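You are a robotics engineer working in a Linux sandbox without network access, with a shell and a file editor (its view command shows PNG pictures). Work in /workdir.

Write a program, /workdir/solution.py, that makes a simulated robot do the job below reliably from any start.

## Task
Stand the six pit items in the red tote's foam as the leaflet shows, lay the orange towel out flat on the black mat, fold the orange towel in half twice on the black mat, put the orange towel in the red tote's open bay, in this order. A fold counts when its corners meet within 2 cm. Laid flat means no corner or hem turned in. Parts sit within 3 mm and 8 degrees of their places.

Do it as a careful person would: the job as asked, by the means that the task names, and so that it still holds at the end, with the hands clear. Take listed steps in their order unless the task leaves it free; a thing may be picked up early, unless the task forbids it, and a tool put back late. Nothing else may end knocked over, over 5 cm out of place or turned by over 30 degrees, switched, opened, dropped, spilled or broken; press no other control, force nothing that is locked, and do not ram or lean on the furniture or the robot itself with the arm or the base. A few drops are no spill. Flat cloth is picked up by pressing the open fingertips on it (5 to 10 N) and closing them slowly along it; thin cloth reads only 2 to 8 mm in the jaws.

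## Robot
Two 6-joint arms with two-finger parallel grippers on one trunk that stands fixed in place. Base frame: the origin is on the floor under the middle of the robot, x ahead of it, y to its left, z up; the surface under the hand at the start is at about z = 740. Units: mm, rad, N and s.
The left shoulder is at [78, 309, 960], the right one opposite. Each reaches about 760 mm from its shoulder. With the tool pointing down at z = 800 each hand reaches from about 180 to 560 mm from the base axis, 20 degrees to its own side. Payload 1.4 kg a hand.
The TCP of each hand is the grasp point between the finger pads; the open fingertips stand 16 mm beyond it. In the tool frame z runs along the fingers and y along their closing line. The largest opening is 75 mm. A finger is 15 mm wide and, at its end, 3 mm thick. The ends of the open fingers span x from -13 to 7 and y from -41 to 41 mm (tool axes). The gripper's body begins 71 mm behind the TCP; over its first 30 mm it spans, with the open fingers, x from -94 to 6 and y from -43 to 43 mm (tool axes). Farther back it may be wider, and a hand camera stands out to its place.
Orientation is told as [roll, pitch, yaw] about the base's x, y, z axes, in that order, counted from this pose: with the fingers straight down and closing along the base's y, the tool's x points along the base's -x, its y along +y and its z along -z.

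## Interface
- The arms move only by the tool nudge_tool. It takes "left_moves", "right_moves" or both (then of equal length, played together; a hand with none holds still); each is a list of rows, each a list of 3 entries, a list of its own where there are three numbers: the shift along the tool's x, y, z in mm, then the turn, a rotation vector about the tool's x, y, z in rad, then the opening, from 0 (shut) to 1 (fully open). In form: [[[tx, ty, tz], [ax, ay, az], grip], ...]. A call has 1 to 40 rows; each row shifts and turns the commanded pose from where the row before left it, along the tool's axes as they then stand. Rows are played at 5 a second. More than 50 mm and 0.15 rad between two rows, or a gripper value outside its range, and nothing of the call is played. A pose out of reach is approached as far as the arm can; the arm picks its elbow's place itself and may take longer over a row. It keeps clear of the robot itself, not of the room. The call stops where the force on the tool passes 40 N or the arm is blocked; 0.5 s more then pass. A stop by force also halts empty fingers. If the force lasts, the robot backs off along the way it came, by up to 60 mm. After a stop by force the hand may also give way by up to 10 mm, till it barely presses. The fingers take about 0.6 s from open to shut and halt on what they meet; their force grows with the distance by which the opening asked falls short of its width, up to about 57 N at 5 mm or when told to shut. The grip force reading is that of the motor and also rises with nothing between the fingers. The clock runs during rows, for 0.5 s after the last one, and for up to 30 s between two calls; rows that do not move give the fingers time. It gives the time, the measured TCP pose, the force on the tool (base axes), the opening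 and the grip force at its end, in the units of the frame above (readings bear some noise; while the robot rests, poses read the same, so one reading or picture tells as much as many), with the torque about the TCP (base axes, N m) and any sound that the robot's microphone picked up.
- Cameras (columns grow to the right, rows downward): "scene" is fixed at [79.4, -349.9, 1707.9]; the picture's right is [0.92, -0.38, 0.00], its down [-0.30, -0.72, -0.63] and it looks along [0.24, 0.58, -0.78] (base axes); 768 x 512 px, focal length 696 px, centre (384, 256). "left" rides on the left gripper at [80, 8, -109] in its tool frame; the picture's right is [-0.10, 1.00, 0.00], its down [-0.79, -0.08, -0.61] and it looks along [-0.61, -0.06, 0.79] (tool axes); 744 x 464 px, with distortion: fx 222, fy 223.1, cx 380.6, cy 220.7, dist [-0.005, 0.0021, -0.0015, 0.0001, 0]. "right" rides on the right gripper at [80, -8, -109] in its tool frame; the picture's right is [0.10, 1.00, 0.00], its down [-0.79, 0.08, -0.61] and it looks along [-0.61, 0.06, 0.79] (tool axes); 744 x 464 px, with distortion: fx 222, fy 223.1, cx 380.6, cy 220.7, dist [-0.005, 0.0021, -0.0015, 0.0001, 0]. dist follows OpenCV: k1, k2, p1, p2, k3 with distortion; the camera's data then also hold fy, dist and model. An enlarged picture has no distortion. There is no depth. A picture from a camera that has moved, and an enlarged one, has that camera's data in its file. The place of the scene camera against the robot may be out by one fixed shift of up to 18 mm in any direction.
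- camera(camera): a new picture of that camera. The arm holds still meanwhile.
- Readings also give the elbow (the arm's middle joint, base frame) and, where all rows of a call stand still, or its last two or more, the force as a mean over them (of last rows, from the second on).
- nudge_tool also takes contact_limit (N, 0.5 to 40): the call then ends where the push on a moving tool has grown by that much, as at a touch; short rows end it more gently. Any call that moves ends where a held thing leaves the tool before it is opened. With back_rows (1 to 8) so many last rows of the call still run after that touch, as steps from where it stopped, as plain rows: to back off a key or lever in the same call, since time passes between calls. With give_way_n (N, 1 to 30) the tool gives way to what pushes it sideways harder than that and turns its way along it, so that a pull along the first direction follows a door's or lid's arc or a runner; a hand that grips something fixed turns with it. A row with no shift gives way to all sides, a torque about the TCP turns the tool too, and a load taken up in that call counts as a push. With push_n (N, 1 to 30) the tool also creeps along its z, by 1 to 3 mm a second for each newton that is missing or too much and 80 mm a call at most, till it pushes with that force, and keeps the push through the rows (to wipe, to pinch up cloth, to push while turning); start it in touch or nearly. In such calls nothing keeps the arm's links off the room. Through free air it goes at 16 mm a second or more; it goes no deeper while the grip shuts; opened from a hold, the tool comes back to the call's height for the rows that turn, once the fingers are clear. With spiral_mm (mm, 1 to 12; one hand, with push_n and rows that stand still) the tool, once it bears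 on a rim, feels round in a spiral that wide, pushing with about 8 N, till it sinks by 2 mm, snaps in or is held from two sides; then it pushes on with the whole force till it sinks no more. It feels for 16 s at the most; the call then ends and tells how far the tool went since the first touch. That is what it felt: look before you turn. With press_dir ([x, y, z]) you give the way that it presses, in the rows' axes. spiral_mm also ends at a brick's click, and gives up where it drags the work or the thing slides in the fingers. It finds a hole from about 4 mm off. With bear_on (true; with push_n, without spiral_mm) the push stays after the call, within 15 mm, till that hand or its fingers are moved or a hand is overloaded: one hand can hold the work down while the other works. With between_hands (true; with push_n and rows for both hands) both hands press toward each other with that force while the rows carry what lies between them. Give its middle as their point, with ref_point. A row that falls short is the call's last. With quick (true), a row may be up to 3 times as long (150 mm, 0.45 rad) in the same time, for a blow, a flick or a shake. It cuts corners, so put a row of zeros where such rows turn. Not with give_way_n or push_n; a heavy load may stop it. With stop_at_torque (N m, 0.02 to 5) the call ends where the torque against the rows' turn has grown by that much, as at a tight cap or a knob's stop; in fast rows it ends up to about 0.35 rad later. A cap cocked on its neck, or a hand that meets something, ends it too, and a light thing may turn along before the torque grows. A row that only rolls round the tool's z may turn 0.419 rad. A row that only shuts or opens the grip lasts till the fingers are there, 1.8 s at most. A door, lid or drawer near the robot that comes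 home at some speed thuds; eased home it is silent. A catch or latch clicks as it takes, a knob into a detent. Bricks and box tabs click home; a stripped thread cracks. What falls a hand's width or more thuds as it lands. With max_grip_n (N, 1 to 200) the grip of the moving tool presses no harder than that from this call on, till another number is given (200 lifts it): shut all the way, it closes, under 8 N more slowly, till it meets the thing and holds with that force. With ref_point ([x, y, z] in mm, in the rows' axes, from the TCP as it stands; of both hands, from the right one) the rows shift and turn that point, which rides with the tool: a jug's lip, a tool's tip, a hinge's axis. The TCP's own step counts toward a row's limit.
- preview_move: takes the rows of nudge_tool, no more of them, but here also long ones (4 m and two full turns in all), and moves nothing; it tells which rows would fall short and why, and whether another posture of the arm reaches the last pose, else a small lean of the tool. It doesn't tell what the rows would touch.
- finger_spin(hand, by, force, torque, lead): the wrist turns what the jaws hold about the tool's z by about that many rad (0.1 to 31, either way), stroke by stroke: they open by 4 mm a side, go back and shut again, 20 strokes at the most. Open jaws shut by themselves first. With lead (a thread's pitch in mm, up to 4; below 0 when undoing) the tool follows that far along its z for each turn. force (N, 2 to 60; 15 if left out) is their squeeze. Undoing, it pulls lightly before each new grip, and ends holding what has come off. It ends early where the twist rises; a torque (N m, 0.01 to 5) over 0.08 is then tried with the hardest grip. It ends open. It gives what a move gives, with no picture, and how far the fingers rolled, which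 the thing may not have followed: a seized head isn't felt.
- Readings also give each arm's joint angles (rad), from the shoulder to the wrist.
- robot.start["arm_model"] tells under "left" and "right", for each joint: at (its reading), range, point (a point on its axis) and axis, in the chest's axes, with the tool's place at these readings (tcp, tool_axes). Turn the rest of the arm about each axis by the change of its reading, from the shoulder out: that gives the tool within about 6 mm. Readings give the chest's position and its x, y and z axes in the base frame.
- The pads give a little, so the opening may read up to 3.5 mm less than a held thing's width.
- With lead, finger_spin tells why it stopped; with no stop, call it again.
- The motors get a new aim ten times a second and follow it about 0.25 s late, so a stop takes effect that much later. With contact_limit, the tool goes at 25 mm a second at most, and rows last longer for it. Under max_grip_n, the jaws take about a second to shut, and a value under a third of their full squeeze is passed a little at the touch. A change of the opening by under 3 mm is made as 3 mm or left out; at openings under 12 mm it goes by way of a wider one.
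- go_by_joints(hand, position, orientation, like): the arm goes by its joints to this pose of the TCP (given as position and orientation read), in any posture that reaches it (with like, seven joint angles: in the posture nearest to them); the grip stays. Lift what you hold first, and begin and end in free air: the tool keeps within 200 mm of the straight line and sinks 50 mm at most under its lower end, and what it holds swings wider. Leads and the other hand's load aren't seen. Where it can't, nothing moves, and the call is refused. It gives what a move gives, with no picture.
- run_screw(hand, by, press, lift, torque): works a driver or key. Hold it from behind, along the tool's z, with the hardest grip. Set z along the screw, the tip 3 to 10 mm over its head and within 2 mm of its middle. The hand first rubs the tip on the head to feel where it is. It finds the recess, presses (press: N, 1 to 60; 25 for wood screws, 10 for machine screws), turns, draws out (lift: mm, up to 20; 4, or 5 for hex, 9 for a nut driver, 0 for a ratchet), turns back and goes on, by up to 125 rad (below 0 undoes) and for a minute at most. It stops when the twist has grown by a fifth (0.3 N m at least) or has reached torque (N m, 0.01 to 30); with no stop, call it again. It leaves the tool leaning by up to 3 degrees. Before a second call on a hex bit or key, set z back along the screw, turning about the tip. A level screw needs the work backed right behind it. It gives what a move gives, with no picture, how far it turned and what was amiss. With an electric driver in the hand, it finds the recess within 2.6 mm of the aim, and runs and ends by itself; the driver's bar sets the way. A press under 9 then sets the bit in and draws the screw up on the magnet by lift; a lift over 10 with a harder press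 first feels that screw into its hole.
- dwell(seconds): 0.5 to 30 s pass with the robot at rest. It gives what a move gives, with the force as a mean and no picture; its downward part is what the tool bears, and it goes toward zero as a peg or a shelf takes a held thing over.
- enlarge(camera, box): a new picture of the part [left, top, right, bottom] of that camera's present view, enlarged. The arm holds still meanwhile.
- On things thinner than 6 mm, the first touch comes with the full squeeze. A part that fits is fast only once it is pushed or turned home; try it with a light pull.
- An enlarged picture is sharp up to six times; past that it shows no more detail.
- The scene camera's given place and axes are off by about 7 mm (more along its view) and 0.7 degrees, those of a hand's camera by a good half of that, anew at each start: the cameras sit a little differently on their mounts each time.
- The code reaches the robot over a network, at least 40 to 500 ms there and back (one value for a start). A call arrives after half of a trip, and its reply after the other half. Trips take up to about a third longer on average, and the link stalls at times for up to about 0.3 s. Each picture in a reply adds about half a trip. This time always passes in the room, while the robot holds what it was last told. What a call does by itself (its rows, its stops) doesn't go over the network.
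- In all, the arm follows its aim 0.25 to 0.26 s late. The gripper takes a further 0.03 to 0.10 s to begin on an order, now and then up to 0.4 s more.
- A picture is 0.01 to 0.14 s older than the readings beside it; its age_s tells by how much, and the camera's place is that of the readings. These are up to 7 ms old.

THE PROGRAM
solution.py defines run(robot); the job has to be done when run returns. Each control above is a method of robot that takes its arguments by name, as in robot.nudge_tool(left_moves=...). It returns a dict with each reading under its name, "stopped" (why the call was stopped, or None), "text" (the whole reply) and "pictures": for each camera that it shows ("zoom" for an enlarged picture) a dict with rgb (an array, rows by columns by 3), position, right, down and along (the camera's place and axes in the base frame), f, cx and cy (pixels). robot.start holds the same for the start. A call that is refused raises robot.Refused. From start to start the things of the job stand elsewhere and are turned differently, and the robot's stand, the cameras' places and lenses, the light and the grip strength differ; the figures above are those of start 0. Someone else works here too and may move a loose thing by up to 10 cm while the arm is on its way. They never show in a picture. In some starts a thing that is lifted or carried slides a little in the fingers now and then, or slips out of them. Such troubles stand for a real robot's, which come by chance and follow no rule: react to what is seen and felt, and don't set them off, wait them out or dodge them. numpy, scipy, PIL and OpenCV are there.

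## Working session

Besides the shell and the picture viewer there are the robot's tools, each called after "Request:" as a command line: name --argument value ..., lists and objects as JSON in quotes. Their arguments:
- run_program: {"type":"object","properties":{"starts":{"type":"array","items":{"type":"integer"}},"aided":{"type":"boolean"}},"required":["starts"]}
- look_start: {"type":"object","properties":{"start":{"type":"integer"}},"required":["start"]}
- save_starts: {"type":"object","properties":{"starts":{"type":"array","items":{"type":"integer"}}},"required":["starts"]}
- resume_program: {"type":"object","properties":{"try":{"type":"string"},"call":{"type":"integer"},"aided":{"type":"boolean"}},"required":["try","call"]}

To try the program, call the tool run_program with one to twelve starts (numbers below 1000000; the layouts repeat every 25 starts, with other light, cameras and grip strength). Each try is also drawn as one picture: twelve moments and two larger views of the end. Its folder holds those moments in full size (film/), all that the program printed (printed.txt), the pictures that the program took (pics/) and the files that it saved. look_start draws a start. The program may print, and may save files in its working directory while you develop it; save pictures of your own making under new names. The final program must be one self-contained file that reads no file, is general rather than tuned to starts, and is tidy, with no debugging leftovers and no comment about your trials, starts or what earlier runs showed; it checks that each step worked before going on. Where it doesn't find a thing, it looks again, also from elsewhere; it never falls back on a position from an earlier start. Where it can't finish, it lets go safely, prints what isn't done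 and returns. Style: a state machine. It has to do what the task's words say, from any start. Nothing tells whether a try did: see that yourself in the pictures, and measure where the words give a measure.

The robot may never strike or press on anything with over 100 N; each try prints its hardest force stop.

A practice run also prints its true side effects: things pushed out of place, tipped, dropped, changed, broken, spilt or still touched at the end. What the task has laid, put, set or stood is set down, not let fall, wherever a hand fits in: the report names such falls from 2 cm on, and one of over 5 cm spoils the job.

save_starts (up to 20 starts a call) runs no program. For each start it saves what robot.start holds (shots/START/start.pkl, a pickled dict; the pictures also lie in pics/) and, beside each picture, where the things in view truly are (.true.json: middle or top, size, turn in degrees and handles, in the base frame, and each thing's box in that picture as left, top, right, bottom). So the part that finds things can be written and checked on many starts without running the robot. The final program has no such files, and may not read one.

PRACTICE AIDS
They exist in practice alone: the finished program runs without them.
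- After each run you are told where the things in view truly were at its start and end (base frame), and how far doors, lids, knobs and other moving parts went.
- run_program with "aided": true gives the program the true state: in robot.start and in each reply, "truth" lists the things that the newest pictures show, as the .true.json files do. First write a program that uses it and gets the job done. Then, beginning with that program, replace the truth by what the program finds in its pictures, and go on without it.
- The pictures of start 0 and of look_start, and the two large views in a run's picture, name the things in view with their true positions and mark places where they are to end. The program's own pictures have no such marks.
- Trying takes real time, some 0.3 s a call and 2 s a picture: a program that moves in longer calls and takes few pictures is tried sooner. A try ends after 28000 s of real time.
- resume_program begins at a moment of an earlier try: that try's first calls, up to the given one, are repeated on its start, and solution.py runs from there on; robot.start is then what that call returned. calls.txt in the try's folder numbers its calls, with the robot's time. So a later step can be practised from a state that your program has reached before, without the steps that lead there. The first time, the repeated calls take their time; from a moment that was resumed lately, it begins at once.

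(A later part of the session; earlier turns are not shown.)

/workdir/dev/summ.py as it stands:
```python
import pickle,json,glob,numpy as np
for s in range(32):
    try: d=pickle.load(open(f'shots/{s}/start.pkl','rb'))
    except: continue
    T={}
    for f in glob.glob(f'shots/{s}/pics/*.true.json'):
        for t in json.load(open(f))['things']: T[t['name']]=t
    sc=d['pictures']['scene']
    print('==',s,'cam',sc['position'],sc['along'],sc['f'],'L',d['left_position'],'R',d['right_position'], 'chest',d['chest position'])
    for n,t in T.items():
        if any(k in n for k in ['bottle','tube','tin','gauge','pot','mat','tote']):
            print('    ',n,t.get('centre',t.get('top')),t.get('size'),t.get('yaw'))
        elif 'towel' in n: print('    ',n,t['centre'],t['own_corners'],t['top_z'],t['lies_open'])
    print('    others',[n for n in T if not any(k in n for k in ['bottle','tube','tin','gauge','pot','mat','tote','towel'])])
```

```bash
cd /workdir; python3 dev/summ.py | grep -E "==|towel|mat|tote " | sed -e 's/chest.*//' | tail -n +55 | cut -c1-170; cat > dev/mont.py <<'E'
import pickle,numpy as np,cv2,sys
def mont(ims,cols,out,scale=1):
    h,w=ims[0].shape[:2]
    rows=(len(ims)+cols-1)//cols
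    M=np.zeros((rows*h,cols*w,3),np.uint8)
    for i,im in enumerate(ims):
        if im.shape[:2]!=(h,w): im=cv2.resize(im,(w,h))
        M[i//cols*h:(i//cols+1)*h,i%cols*w:(i%cols+1)*w]=im
    if scale!=1: M=cv2.resize(M,None,fx=scale,fy=scale,interpolation=cv2.INTER_AREA)
    cv2.imwrite(out,M)
if __name__=='__main__':
    out=sys.argv[1]; cols=int(sys.argv[2]); sc=float(sys.argv[3])
    ims=[]
    for f in sys.argv[4:]:
        im=cv2.imread(f); cv2.putText(im,'/'.join(f.split('/')[-3:]),(5,25),0,0.8,(0,255,255),2); ims.append(im)
    mont(ims,cols,out,sc)
E
python3 dev/mont.py pics/m1.jpg 4 0.6 shots/{2,3,4,5,6,8,10,12,13,14,15,16}/pics/000_scene.png;  python3 dev/mont.py pics/m2.jpg 4 0.6 shots/{17,18,19,20,21,22,23,24,25,26,27,28}/pics/000_scene.png
```

```text
     red tote [279.0, -392.0, 754.0] [260.0, 300.0, 28.0] -135.0
== 14 cam [ 224.  -585.8 1508.2] [ 0.2857  0.6817 -0.6735] 597.5 L [286.1, 273.1, 983.2] R [267.7, -49.6, 984.1] 
     orange towel [488.0, 307.0, 767.0] [[401.0, 343.0, 745.0], [510.0, 238.0, 745.0], [424.0, 279.0, 765.0], [575.0, 411.0, 750.0]] 826.0 0.22
     black mat [485.0, 210.0, 742.0] [460.0, 330.0] -90.0
     red tote [475.0, -180.0, 754.0] [260.0, 300.0, 28.0] -90.0
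== 15 cam [ 111.4 -259.8 1789.2] [ 0.2804  0.3121 -0.9077] 703.4 L [311.5, 315.3, 1004.0] R [303.4, -392.2, 980.7] 
     orange towel [351.0, 302.0, 768.0] [[266.0, 341.0, 745.0], [369.0, 232.0, 745.0], [288.0, 283.0, 767.0], [444.0, 395.0, 745.0]] 827.0 0.22
     black mat [385.0, 210.0, 742.0] [460.0, 330.0] -90.0
     red tote [375.0, -180.0, 754.0] [260.0, 300.0, 28.0] -90.0
== 16 cam [ 198.7 -567.4 1594.7] [ 0.2272  0.5725 -0.7878] 539.3 L [312.2, 238.4, 983.9] R [292.9, -411.9, 980.7] 
     orange towel [495.0, 248.0, 767.0] [[408.0, 285.0, 745.0], [515.0, 178.0, 745.0], [431.0, 226.0, 767.0], [586.0, 346.0, 753.0]] 827.0 0.22
     black mat [435.0, 160.0, 742.0] [460.0, 330.0] -90.0
     red tote [425.0, -230.0, 754.0] [260.0, 300.0, 28.0] -90.0
== 17 cam [ 128.1 -115.4 1822.1] [ 0.3152  0.0869 -0.945 ] 703.4 L [289.1, 167.9, 1004.9] R [289.2, -419.5, 980.0] 
     orange towel [425.0, 252.0, 767.0] [[341.0, 292.0, 745.0], [444.0, 181.0, 745.0], [363.0, 239.0, 765.0], [520.0, 349.0, 749.0]] 827.0 0.21
     black mat [435.0, 160.0, 742.0] [460.0, 330.0] -90.0
     red tote [425.0, -230.0, 754.0] [260.0, 300.0, 28.0] -90.0
== 18 cam [ 177.5 -492.2 1640.3] [ 0.3094  0.4792 -0.8214] 491.3 L [321.9, 228.3, 984.0] R [290.5, -414.5, 983.8] 
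     orange towel [472.0, 264.0, 767.0] [[390.0, 308.0, 745.0], [486.0, 192.0, 745.0], [407.0, 249.0, 768.0], [571.0, 355.0, 749.0]] 827.0 0.22
     black mat [535.0, 160.0, 742.0] [460.0, 330.0] -90.0
     red tote [525.0, -230.0, 754.0] [260.0, 300.0, 28.0] -90.0
== 19 cam [-483.7 -911.8 1732.1] [ 0.5017  0.7109 -0.4929] 703.4 L [318.0, 400.8, 983.5] R [272.6, 16.6, 984.6] 
     orange towel [374.0, 512.0, 767.0] [[292.0, 547.0, 745.0], [391.0, 441.0, 745.0], [310.0, 493.0, 765.0], [466.0, 610.0, 750.0]] 826.0 0.22
     black mat [385.0, 410.0, 742.0] [460.0, 330.0] -90.0
     red tote [375.0, 20.0, 754.0] [260.0, 300.0, 28.0] -90.0
== 20 cam [ 359.7  -64.3 1869.5] [ 0.0514 -0.154  -0.9867] 532.0 L [306.1, 300.6, 983.7] R [279.7, -324.0, 983.3] 
     orange towel [524.0, -179.0, 767.0] [[483.0, -95.0, 745.0], [493.0, -245.0, 745.0], [463.0, -153.0, 766.0], [659.0, -166.0, 754.0]] 827.0 0.22
     black mat [491.0, -265.0, 742.0] [460.0, 330.0] -135.0
     red tote [209.0, -534.0, 754.0] [260.0, 300.0, 28.0] -135.0
== 21 cam [ 337.2 -544.4 1575.2] [ 0.1616  0.6378 -0.7531] 541.8 L [273.4, 283.1, 1020.9] R [273.4, -10.0, 984.2] 
     orange towel [445.0, 317.0, 768.0] [[358.0, 355.0, 745.0], [462.0, 247.0, 745.0], [380.0, 257.0, 818.0], [534.0, 417.0, 745.0]] 831.0 0.22
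     black mat [485.0, 210.0, 742.0] [460.0, 330.0] -90.0
     red tote [475.0, -180.0, 754.0] [260.0, 300.0, 28.0] -90.0
== 22 cam [ 258.6   78.9 1839.5] [ 0.1468 -0.1178 -0.9821] 554.8 L [316.9, 234.5, 984.1] R [292.2, -415.8, 982.5] 
     orange towel [484.0, 262.0, 767.0] [[401.0, 302.0, 745.0], [501.0, 190.0, 745.0], [419.0, 240.0, 765.0], [580.0, 358.0, 750.0]] 826.0 0.22
     black mat [435.0, 160.0, 742.0] [460.0, 330.0] -90.0
     red tote [425.0, -230.0, 754.0] [260.0, 300.0, 28.0] -90.0
== 23 cam [ -43.3 -701.6 1899.8] [ 0.3441  0.5378 -0.7697] 703.4 L [286.5, 272.7, 1012.0] R [295.2, -405.0, 980.8] 
     orange towel [472.0, 263.0, 767.0] [[389.0, 305.0, 745.0], [488.0, 191.0, 745.0], [408.0, 246.0, 769.0], [567.0, 358.0, 753.0]] 826.0 0.22
     black mat [435.0, 160.0, 742.0] [460.0, 330.0] -90.0
     red tote [425.0, -230.0, 754.0] [260.0, 300.0, 28.0] -90.0
== 24 cam [ -178.4 -1028.2  1305.2] [ 0.4644  0.8217 -0.3304] 703.4 L [286.3, 168.4, 983.5] R [269.4, -51.5, 983.3] 
     orange towel [429.0, 272.0, 767.0] [[343.0, 313.0, 745.0], [447.0, 202.0, 745.0], [365.0, 252.0, 766.0], [520.0, 371.0, 747.0]] 825.0 0.22
     black mat [435.0, 160.0, 742.0] [460.0, 330.0] -90.0
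     red tote [425.0, -230.0, 754.0] [260.0, 300.0, 28.0] -90.0
== 25 cam [ 123.   255.9 1790.6] [ 0.1827  0.1008 -0.978 ] 662.3 L [257.6, 365.6, 982.5] R [271.9, 1.6, 985.2] 
     orange towel [374.0, 511.0, 767.0] [[292.0, 547.0, 745.0], [392.0, 441.0, 745.0], [311.0, 493.0, 765.0], [467.0, 610.0, 750.0]] 826.0 0.22
     black mat [385.0, 410.0, 742.0] [460.0, 330.0] -90.0
     red tote [375.0, 20.0, 754.0] [260.0, 300.0, 28.0] -90.0
== 26 cam [ 262.3  182.5 1828.2] [ 0.1215 -0.1626 -0.9792] 468.6 L [280.0, 184.6, 1006.4] R [290.3, -414.5, 982.3] 
     orange towel [433.0, 266.0, 767.0] [[349.0, 308.0, 745.0], [451.0, 195.0, 745.0], [368.0, 248.0, 761.0], [529.0, 362.0, 749.0]] 825.0 0.22
     black mat [435.0, 160.0, 742.0] [460.0, 330.0] -90.0
     red tote [425.0, -230.0, 754.0] [260.0, 300.0, 28.0] -90.0
== 27 cam [ 163.2 -571.1 1554.2] [ 0.3038  0.61   -0.7318] 641.3 L [322.3, 227.2, 983.5] R [266.5, -53.8, 983.9] 
     orange towel [460.0, 268.0, 768.0] [[373.0, 310.0, 745.0], [477.0, 198.0, 745.0], [396.0, 250.0, 769.0], [551.0, 367.0, 746.0]] 826.0 0.22
     black mat [435.0, 160.0, 742.0] [460.0, 330.0] -90.0
     red tote [425.0, -230.0, 754.0] [260.0, 300.0, 28.0] -90.0
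== 28 cam [ 272.1 -719.2 1393.8] [ 0.2202  0.7548 -0.618 ] 646.3 L [286.2, 170.8, 1029.8] R [271.0, -24.7, 984.0] 
     orange towel [467.0, 226.0, 769.0] [[385.0, 270.0, 745.0], [477.0, 152.0, 745.0], [413.0, 222.0, 804.0], [565.0, 315.0, 745.0]] 846.0 0.21
     black mat [435.0, 160.0, 742.0] [460.0, 330.0] -90.0
     red tote [425.0, -230.0, 754.0] [260.0, 300.0, 28.0] -90.0
== 29 cam [-107.3 -264.5 1655.9] [ 0.3823  0.5097 -0.7708] 703.4 L [319.8, 416.5, 983.0] R [395.6, -303.1, 884.2] 
     orange towel [374.0, 512.0, 767.0] [[292.0, 547.0, 745.0], [391.0, 441.0, 745.0], [310.0, 493.0, 765.0], [466.0, 610.0, 750.0]] 826.0 0.22
     black mat [385.0, 410.0, 742.0] [460.0, 330.0] -90.0
== 30 cam [  92.3 -703.4 1384. ] [ 0.4195  0.6971 -0.5814] 703.4 L [321.9, 229.5, 983.2] R [265.9, -57.0, 1010.6] 
     orange towel [397.0, 260.0, 768.0] [[314.0, 300.0, 745.0], [415.0, 189.0, 746.0], [336.0, 245.0, 766.0], [493.0, 356.0, 753.0]] 826.0 0.22
     black mat [435.0, 160.0, 742.0] [460.0, 330.0] -90.0
     red tote [425.0, -230.0, 754.0] [260.0, 300.0, 28.0] -90.0
== 31 cam [ 596.9  487.7 1613.8] [-0.2084 -0.5054 -0.8373] 522.8 L [304.0, 140.5, 983.7] R [297.7, -148.2, 984.4] 
     orange towel [626.0, 98.0, 767.0] [[593.0, 181.0, 745.0], [589.0, 35.0, 745.0], [568.0, 129.0, 765.0], [761.0, 102.0, 750.0]] 826.0 0.22
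     black mat [562.0, 18.0, 742.0] [460.0, 330.0] -135.0
     red tote [279.0, -251.0, 754.0] [260.0, 300.0, 28.0] -135.0
```

View /workdir/pics/m1.jpg

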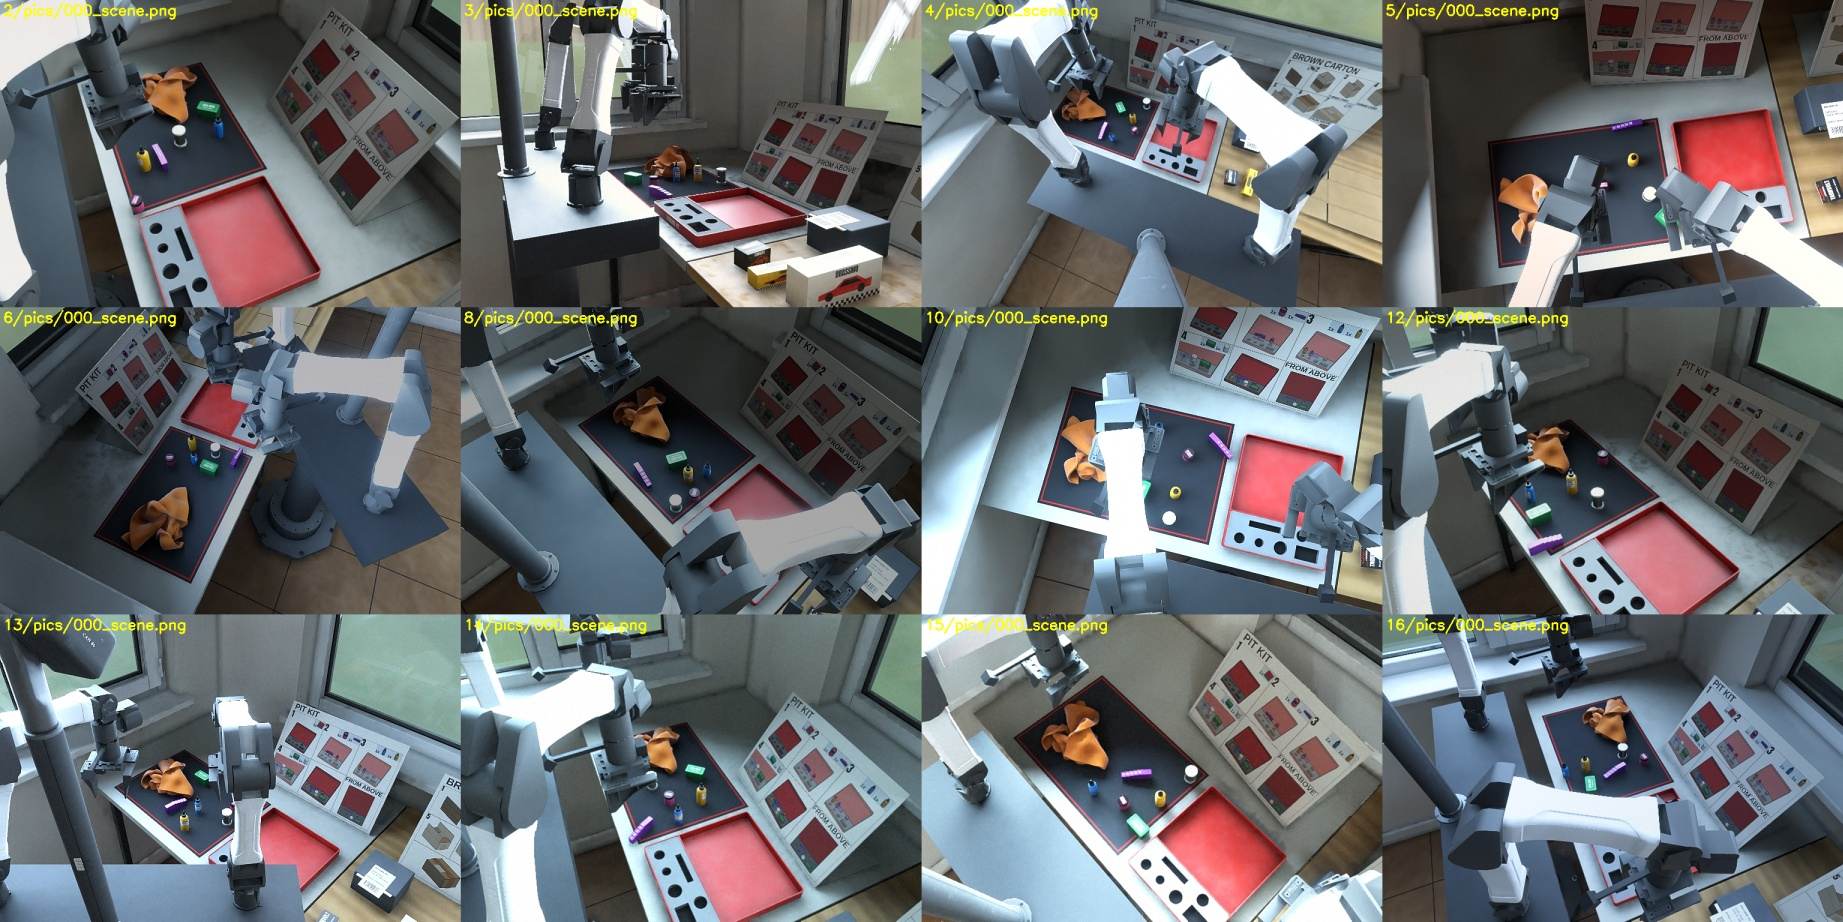

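View /workdir/pics/m2.jpg

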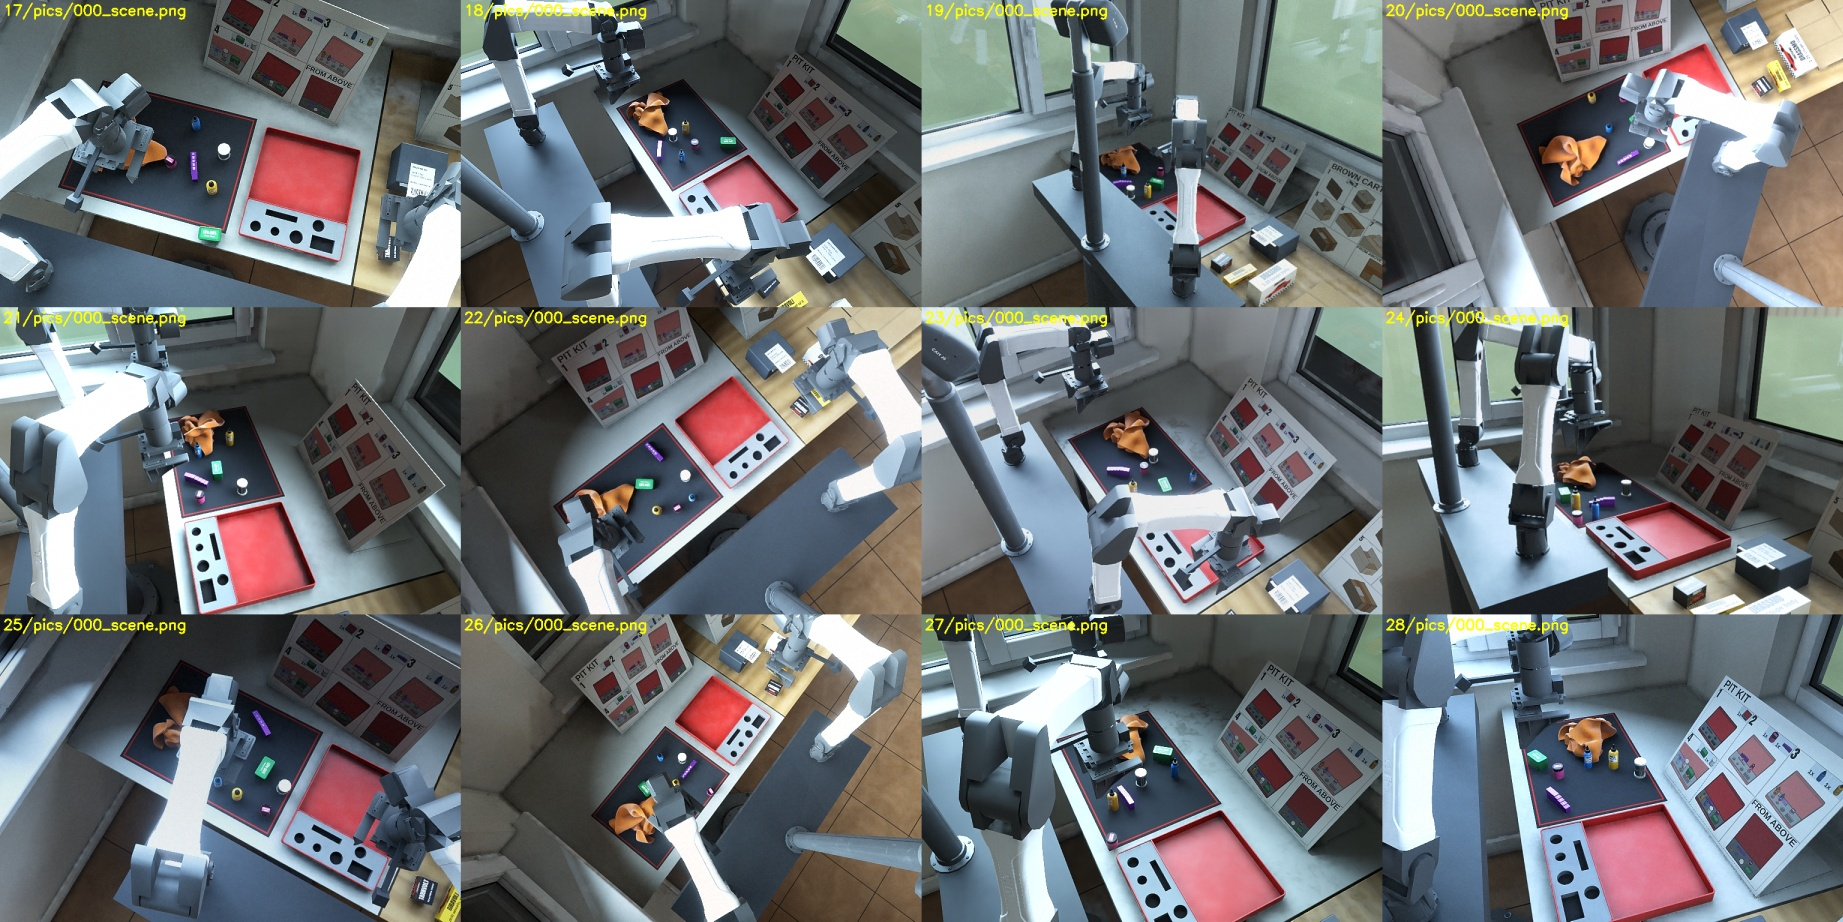

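```bash
cd /workdir; pip list 2>/dev/null; which gcc g++ cc; cat > solution.py <<'E'
import numpy as np, time
def run(robot):
    print([k for k in dir(robot) if not k.startswith('_')])
    for box in ([465,60,768,262],[465,180,768,400],[585,255,735,375],[570,120,698,230],[640,170,768,290],[465,150,600,280]):
        r=robot.enlarge(camera='scene',box=box)
        p=r['pictures']['zoom']; print({a:(b if a!='rgb' else b.shape) for a,b in p.items()})
    print({k:v for k,v in r.items() if k not in('pictures','text','truth')})
    r=robot.enlarge(camera='scene',box=[190,190,400,350])
    r=robot.enlarge(camera='scene',box=[240,340,480,512])
    r=robot.enlarge(camera='left',box=[280,150,480,290])
    p=r['pictures']['zoom']; print({a:(b if a!='rgb' else b.shape) for a,b in p.items()})
    r=robot.nudge_tool(right_moves=[[[-15,-20,5],[0,0,0],1]]*8)
    print(r['text']); print(r.keys(), r['pictures'].keys())
    r=robot.dwell(seconds=1); print(r['text'])
    r=robot.camera(camera='right'); print(r['text']); print(r.get('truth'))
    r=robot.preview_move(right_moves=[[[-400,0,0],[0,0,0],1]]); print(r)
    r=robot.nudge_tool(right_moves=[[[0,0,0],[0,0,0],0]]*1)
    print(r['text'])
    r=robot.camera(camera='right')
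    r=robot.enlarge(camera='right',box=[280,150,480,290])
    p=r['pictures']['zoom']; print({a:(b if a!='rgb' else b.shape) for a,b in p.items()})
E
```

```text
which: no gcc in (/usr/local/sbin:/usr/local/bin:/usr/sbin:/usr/bin:/sbin:/bin)
which: no g++ in (/usr/local/sbin:/usr/local/bin:/usr/sbin:/usr/bin:/sbin:/bin)
which: no cc in (/usr/local/sbin:/usr/local/bin:/usr/sbin:/usr/bin:/sbin:/bin)
```

Request:
run_program --starts '[1]' --aided true

```text
start 1: the program ran to its end; ended at 6 s after 16 calls; force stops 0; side effects: none; picture: runs/004_start1/film.png
truly, at the start (base frame, mm): yellow oil bottle middle [413.0, 93.0, 781.0], turned 48.0 degrees; blue cleaner bottle middle [525.0, 49.0, 778.0], turned -31.0 degrees; clear wheel tube middle [455.0, 0.0, 766.0], turned -134.0 degrees; green battery tin middle [492.0, 180.0, 759.0], turned -11.0 degrees; purple step gauge middle [408.0, 18.0, 756.0], turned -91.0 degrees; pink grease pot middle [289.0, 36.0, 759.0], turned -20.0 degrees; orange towel middle [433.0, 266.0, 767.0], its own corners [[349.0, 308.0, 745.0], [451.0, 195.0, 745.0], [368.0, 248.0, 761.0], [529.0, 362.0, 749.0]], 22% lying open; black mat top [435.0, 160.0, 742.0], turned -90.0 degrees; red tote's open bay top [471.0, -230.0, 744.0], turned -90.0 degrees; red tote middle [425.0, -230.0, 754.0], turned -90.0 degrees
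truly, at the end (base frame, mm): yellow oil bottle middle [413.0, 93.0, 781.0], turned 48.0 degrees; blue cleaner bottle middle [525.0, 49.0, 778.0], turned -31.0 degrees; clear wheel tube middle [455.0, 0.0, 766.0], turned -134.0 degrees; green battery tin middle [492.0, 180.0, 759.0], turned -11.0 degrees; purple step gauge middle [408.0, 18.0, 756.0], turned -91.0 degrees; pink grease pot middle [289.0, 36.0, 759.0], turned -20.0 degrees; orange towel middle [433.0, 266.0, 767.0], its own corners [[349.0, 308.0, 745.0], [451.0, 195.0, 745.0], [368.0, 248.0, 761.0], [529.0, 362.0, 749.0]], 22% lying open; black mat top [435.0, 160.0, 742.0], turned -90.0 degrees; red tote's open bay top [471.0, -230.0, 744.0], turned -90.0 degrees; red tote middle [425.0, -230.0, 754.0], turned -90.0 degrees; black motor box middle [340.0, -470.0, 758.0], turned 7.0 degrees; shipping label middle [508.0, -505.0, 815.0], turned -90.0 degrees; label feeder middle [546.0, -505.0, 777.0], turned -90.0 degrees; yellow wheel box middle [348.0, -545.0, 755.0], turned -4.0 degrees; pit kit leaflet middle [790.0, -152.0, 873.0], turned -96.0 degrees
 777.0]}, {'name': 'orange towel', 'centre': [433.0, 266.0, 767.0], 'corners': [[523.0, 288.0, 775.0], [516.0, 368.0, 758.0], [351.0, 321.0, 753.0], [425.0, 148.0, 763.0]], 'top_z': 825.0, 'own_corners': [[349.0, 308.0, 745.0], [451.0, 195.0, 745.0], [368.0, 248.0, 761.0], [529.0, 362.0, 749.0]], 'lies_open': 0.22}, {'name': 'black mat', 'top': [435.0, 160.0, 742.0], 'size': [460.0, 330.0], 'yaw': -90.0}, {'name': "red tote's open bay", 'top': [471.0, -230.0, 744.0], 'size': [246.0, 194.0], 'yaw': -90.0}, {'name': 'red tote', 'centre': [425.0, -230.0, 754.0], 'size': [260.0, 300.0, 28.0], 'yaw': -90.0, 'tilt': 0, 'foot_top_z': [740.0, 768.0]}, {'name':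 'black motor box', 'centre': [340.0, -470.0, 758.0], 'size': [58.0, 42.0, 36.0], 'yaw': 7.0, 'tilt': 0, 'foot_top_z': [740.0, 776.0]}, {'name': 'shipping label', 'centre': [508.0, -505.0, 815.0], 'size': [60.0, 90.0, 0.0], 'yaw': -90.0, 'tilt': 0, 'foot_top_z': [814.0, 816.0]}, {'name': 'label feeder', 'centre': [546.0, -505.0, 777.0], 'size': [120.0, 118.0, 75.0], 'yaw': -90.0, 'tilt': 0, 'foot_top_z': [740.0, 815.0]}, {'name': 'yellow wheel box', 'centre': [348.0, -545.0, 755.0], 'size': [112.0, 32.0, 30.0], 'yaw': -4.0, 'tilt': 0, 'foot_top_z': [740.0, 770.0]}, {'name': 'pit kit leaflet', 'centre': [790.0, -152.0, 873.0], 'size': [420.0, 193.0, 265.0], 'yaw': -96.0, 'tilt': 0, 'foot_top_z': [740.0, 1005.0]}], 'pictures': {}}
time_s: 6.1
left_position: [332.2, 214.0, 983.4]
left_orientation: [0.002, -0.002, 0.0]
left_wrist_force: [-0.7, 0.3, -0.2]
left_mean force: [0.03, -0.01, 0.14]
left_torque: [0.01, -0.02, 0.01]
left_gripper_width: 75.0
left_grip_force: 0.0
left_joint angles: [0.267, 0.211, 0.0, 1.578, 1.353, 1.573, 0.267]
left_elbow: [133.1, 280.1, 1217.9]
right_position: [386.7, -211.5, 945.2]
right_orientation: [0.007, -0.002, 0.0]
right_wrist_force: [-3.2, -0.1, -1.1]
right_mean force: [-3.27, -0.42, -0.84]
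right_torque: [0.01, 0.0, -0.06]
right_gripper_width: 0.0
right_grip_force: 42.8
right_joint angles: [0.232, 0.424, 0.0, 1.447, 1.267, 1.566, 0.232]
right_elbow: [184.9, -270.0, 1201.0]
right joints allow a turn about the tool's z of: [1.92, -2.269]
chest position: [-0.1, 0.1, 960.0]
chest axes: [[1.0, 0.0, 0.0], [0.0, 1.0, 0.0], [0.0, 0.0, 1.0]]
{'position': array([ 307.1, -221. , 1054.3]), 'right': array([-0.0995,  0.9951,  0.0069]), 'down': array([0.7856, 0.0743, 0.6143]), 'along': array([ 0.6107,  0.0665, -0.7891]), 'f': 735.1, 'cx': 374.0, 'cy': 232.5, 'age_s': 0.032, 'rgb': (462, 744, 3)}
```

```bash
cd /workdir; ls -R runs/004_start1; cat runs/004_start1/calls.txt; cut -c1-700 runs/004_start1/printed.txt | grep -v "^left_\|^chest" | head -70;  python3 dev/mont.py pics/m1.jpg 3 0.85 runs/004_start1/pics/00{3,4,5,6,7,8}_zoom.png
```

```text
runs/004_start1:
calls.txt
film
film.png
pics
printed.txt
solution.py

runs/004_start1/film:
00_0s.png
01_0s.png
02_0s.png
03_6s.png
04_6s.png
05_6s.png
06_6s.png
07_6s.png
08_6s.png
09_6s.png
10_6s.png
11_6s.png

runs/004_start1/pics:
000_left.json
000_left.png
000_right.json
000_right.png
000_scene.json
000_scene.png
001_zoom.json
001_zoom.png
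002_zoom.json
002_zoom.png
003_zoom.json
003_zoom.png
004_zoom.json
004_zoom.png
005_zoom.json
005_zoom.png
006_zoom.json
006_zoom.png
007_zoom.json
007_zoom.png
008_zoom.json
008_zoom.png
009_zoom.json
009_zoom.png
012_right.json
012_right.png
016_right.json
016_right.png
017_zoom.json
017_zoom.png
1 0.1 s enlarge
2 0.2 s enlarge
3 0.3 s enlarge
4 0.4 s enlarge
5 0.5 s enlarge
6 0.6 s enlarge
7 0.8 s enlarge
8 0.9 s enlarge
9 1.0 s enlarge
10 3.2 s nudge_tool
11 4.8 s dwell
12 4.8 s camera
13 4.9 s preview_move
14 6.1 s nudge_tool
15 6.2 s camera
16 6.3 s enlarge
['Refused', 'start']
{'position': array([  82.3, -718.2, 1352.6]), 'right': array([ 0.8497, -0.5272,  0.    ]), 'down': array([-0.2879, -0.464 , -0.8377]), 'along': array([ 0.4417,  0.7118, -0.5461]), 'f': 1782.8, 'cx': -205.3, 'cy': 496.8, 'age_s': 0.102, 'rgb': (512, 768, 3)}
{'position': array([  82.3, -718.2, 1352.6]), 'right': array([ 0.8497, -0.5272,  0.    ]), 'down': array([-0.2879, -0.464 , -0.8377]), 'along': array([ 0.4417,  0.7118, -0.5461]), 'f': 1636.9, 'cx': -125.7, 'cy': 176.9, 'age_s': 0.078, 'rgb': (512, 768, 3)}
{'position': array([  82.3, -718.2, 1352.6]), 'right': array([ 0.8497, -0.5272,  0.    ]), 'down': array([-0.2879, -0.464 , -0.8377]), 'along': array([ 0.4417,  0.7118, -0.5461]), 'f': 3001.0, 'cx': -793.6, 'cy': 4.3, 'age_s': 0.064, 'rgb': (512, 768, 3)}
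{'position': array([  82.3, -718.2, 1352.6]), 'right': array([ 0.8497, -0.5272,  0.    ]), 'down': array([-0.2879, -0.464 , -0.8377]), 'along': array([ 0.4417,  0.7118, -0.5461]), 'f': 3273.8, 'cx': -779.6, 'cy': 633.0, 'age_s': 0.098, 'rgb': (512, 768, 3)}
{'position': array([  82.3, -718.2, 1352.6]), 'right': array([ 0.8497, -0.5272,  0.    ]), 'down': array([-0.2879, -0.464 , -0.8377]), 'along': array([ 0.4417,  0.7118, -0.5461]), 'f': 3001.0, 'cx': -870.4, 'cy': 366.9, 'age_s': 0.074, 'rgb': (512, 768, 3)}
{'position': array([  82.3, -718.2, 1352.6]), 'right': array([ 0.8497, -0.5272,  0.    ]), 'down': array([-0.2879, -0.464 , -0.8377]), 'along': array([ 0.4417,  0.7118, -0.5461]), 'f': 2770.1, 'cx': -200.9, 'cy': 417.5, 'age_s': 0.117, 'rgb': (512, 768, 3)}
{'stopped': None, '3.94 times; it has an f, cx and cy of its own': ''}
{'position': array([ 251.9,  222.4, 1093.1]), 'right': array([0.0957, 0.9954, 0.0031]), 'down': array([ 0.7853, -0.0774,  0.6142]), 'along': array([ 0.6116, -0.0563, -0.7891]), 'f': 735.1, 'cx': 374.0, 'cy': 232.5, 'age_s': 0.056, 'rgb': (462, 744, 3)}
time_s: 3.2
right_position: [384.8, -212.4, 945.1]
right_orientation: [0.003, 0.002, 0.0]
right_wrist_force: [-2.6, -0.4, -0.4]
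right_torque: [-0.04, 0.01, -0.07]
right_gripper_width: 75.0
right_grip_force: 0.0
right_joint angles: [0.232, 0.419, 0.0, 1.456, 1.269, 1.567, 0.232]
right_elbow: [183.9, -270.9, 1201.0]
right joints allow a turn about the tool's z of: [1.92, -2.269]
dict_keys(['stopped', 'text', 'time_s', 'left_position', 'left_orientation', 'left_wrist_force', 'left_torque', 'left_gripper_width', 'left_grip_force', 'left_joint angles', 'left_elbow', 'right_position', 'right_orientation', 'right_wrist_force', 'right_torque', 'right_gripper_width', 'right_grip_force', 'right_joint angles', 'right_elbow', "right joints allow a turn about the tool's z of", 'chest position', 'chest axes', 'truth', 'pictures']) dict_keys([])
time_s: 4.8
right_position: [384.9, -212.6, 945.1]
right_orientation: [0.003, 0.002, 0.0]
right_wrist_force: [-2.1, 0.2, -0.5]
right_mean force: [-2.76, -0.27, -0.77]
right_torque: [-0.01, 0.04, -0.01]
right_gripper_width: 75.0
right_grip_force: 0.2
right_joint angles: [0.232, 0.419, 0.0, 1.454, 1.269, 1.567, 0.232]
right_elbow: [183.9, -270.9, 1201.0]
taken
[{'name': 'yellow oil bottle', 'centre': [413.0, 93.0, 781.0], 'size': [26.0, 26.0, 78.0], 'yaw': 48.0, 'tilt': 0, 'foot_top_z': [742.0, 820.0]}, {'name': 'blue cleaner bottle', 'centre': [525.0, 49.0, 778.0], 'size': [21.0, 21.0, 72.0], 'yaw': -31.0, 'tilt': 0, 'foot_top_z': [742.0, 814.0]}, {'name': 'clear wheel tube', 'centre': [455.0, 0.0, 766.0], 'size': [32.0, 32.0, 48.0], 'yaw': -134.0, 'tilt': 0, 'foot_top_z': [742.0, 790.0]}, {'name': 'green battery tin', 'centre': [492.0, 180.0, 759.0], 'size': [56.0, 32.0, 34.0], 'yaw': -11.0, 'tilt': 0, 'foot_top_z': [742.0, 776.0]}, {'name': 'purple step gauge', 'centre': [408.0, 18.0, 756.0], 'size': [80.0, 14.0, 29.0], 'yaw': -91.0, 'tilt': 0,
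{'stopped': None, 'text': 'right hand would fall short: row 1 (row 1: joint 4 at its end (1 is at the shoulder); short by 311.0 mm and 0.0 rad; no clear posture reaches the last pose from here)', 'right hand would fall short': 'row 1 (row 1: joint 4 at its end (1 is at the shoulder); short by 311.0 mm and 0.0 rad; no clear posture reaches the last pose from here)', 'truth': [{'name': 'yellow oil bottle', 'centre': [413.0, 93.0, 781.0], 'size': [26.0, 26.0, 78.0], 'yaw': 48.0, 'tilt': 0, 'foot_top_z': [742.0, 820.0]}, {'name': 'blue cleaner bottle', 'centre': [525.0, 49.0, 778.0], 'size': [21.0, 21.0, 72.0], 'yaw': -31.0, 'tilt': 0, 'foot_top_z': [742.0, 814.0]}, {'name': 'clear wheel tube', 
time_s: 6.1
right_position: [386.7, -211.5, 945.2]
right_orientation: [0.007, -0.002, 0.0]
right_wrist_force: [-3.2, -0.1, -1.1]
right_mean force: [-3.27, -0.42, -0.84]
right_torque: [0.01, 0.0, -0.06]
right_gripper_width: 0.0
right_grip_force: 42.8
right_joint angles: [0.232, 0.424, 0.0, 1.447, 1.267, 1.566, 0.232]
right_elbow: [184.9, -270.0, 1201.0]
right joints allow a turn about the tool's z of: [1.92, -2.269]
{'position': array([ 307.1, -221. , 1054.3]), 'right': array([-0.0995,  0.9951,  0.0069]), 'down': array([0.7856, 0.0743, 0.6143]), 'along': array([ 0.6107,  0.0665, -0.7891]), 'f': 735.1, 'cx': 374.0, 'cy': 232.5, 'age_s': 0.032, 'rgb': (462, 744, 3)}
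```

View /workdir/pics/m1.jpg

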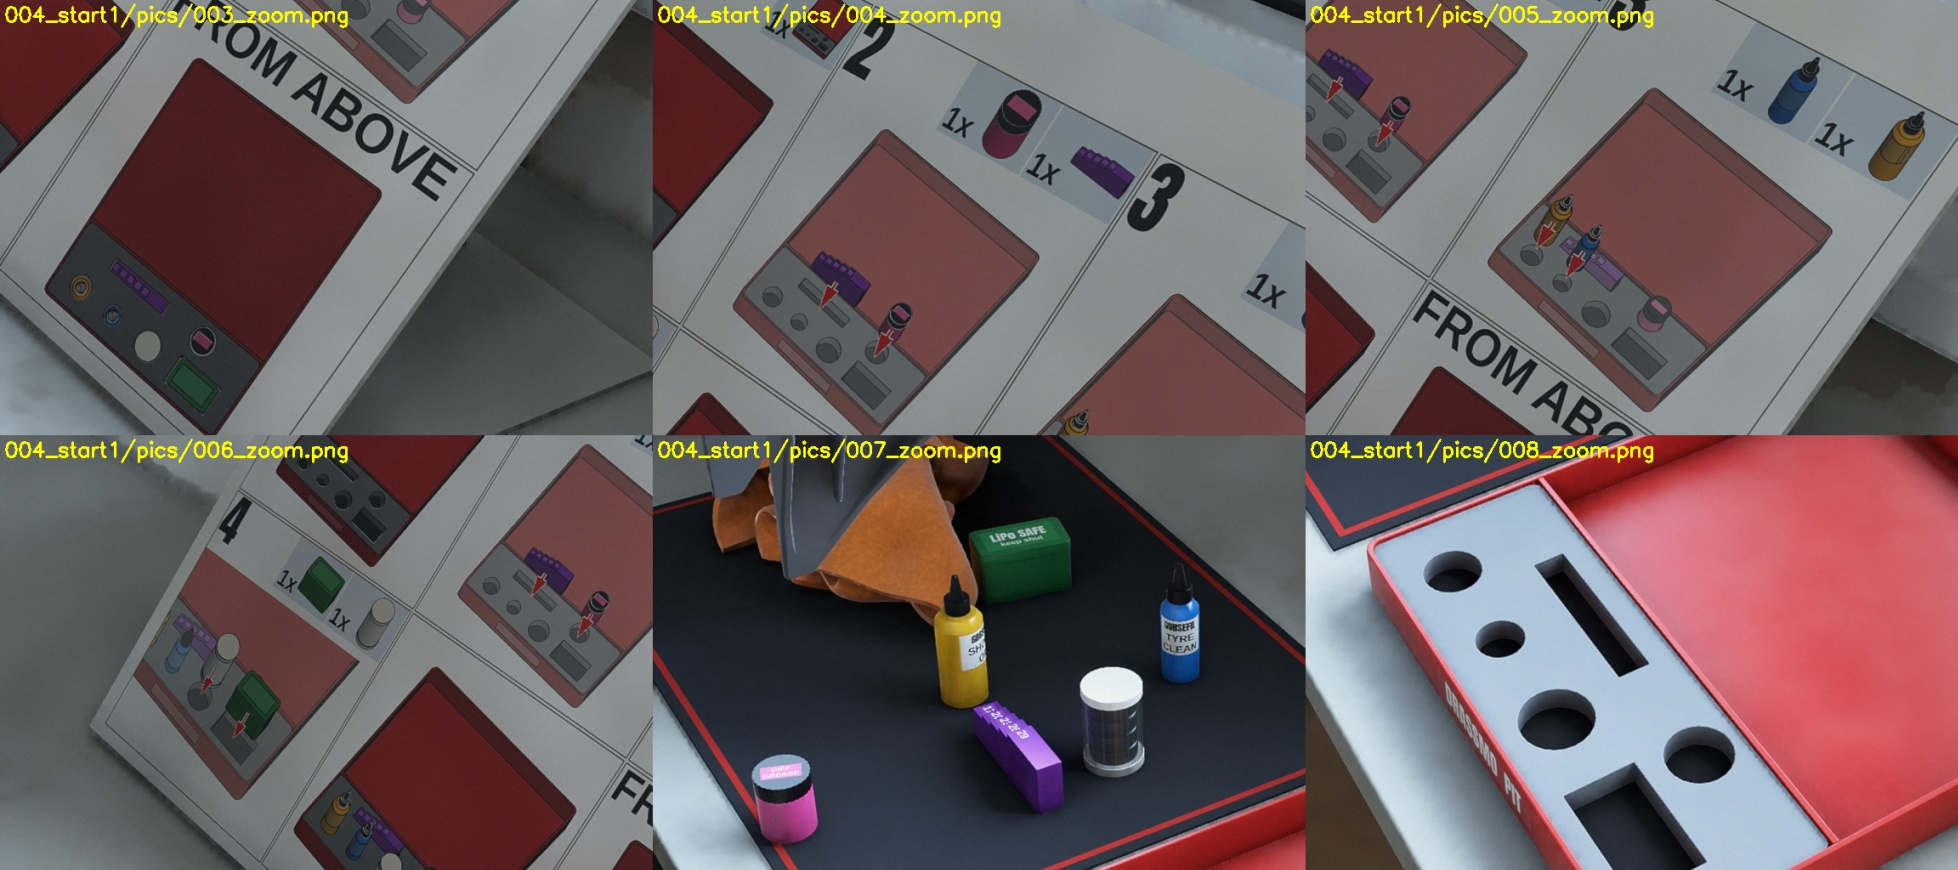

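```bash
cd /workdir; python3 dev/mont.py pics/m2.jpg 2 1 runs/004_start1/pics/{009_zoom,012_right,016_right,017_zoom}.png
```

```text
(no output)
```

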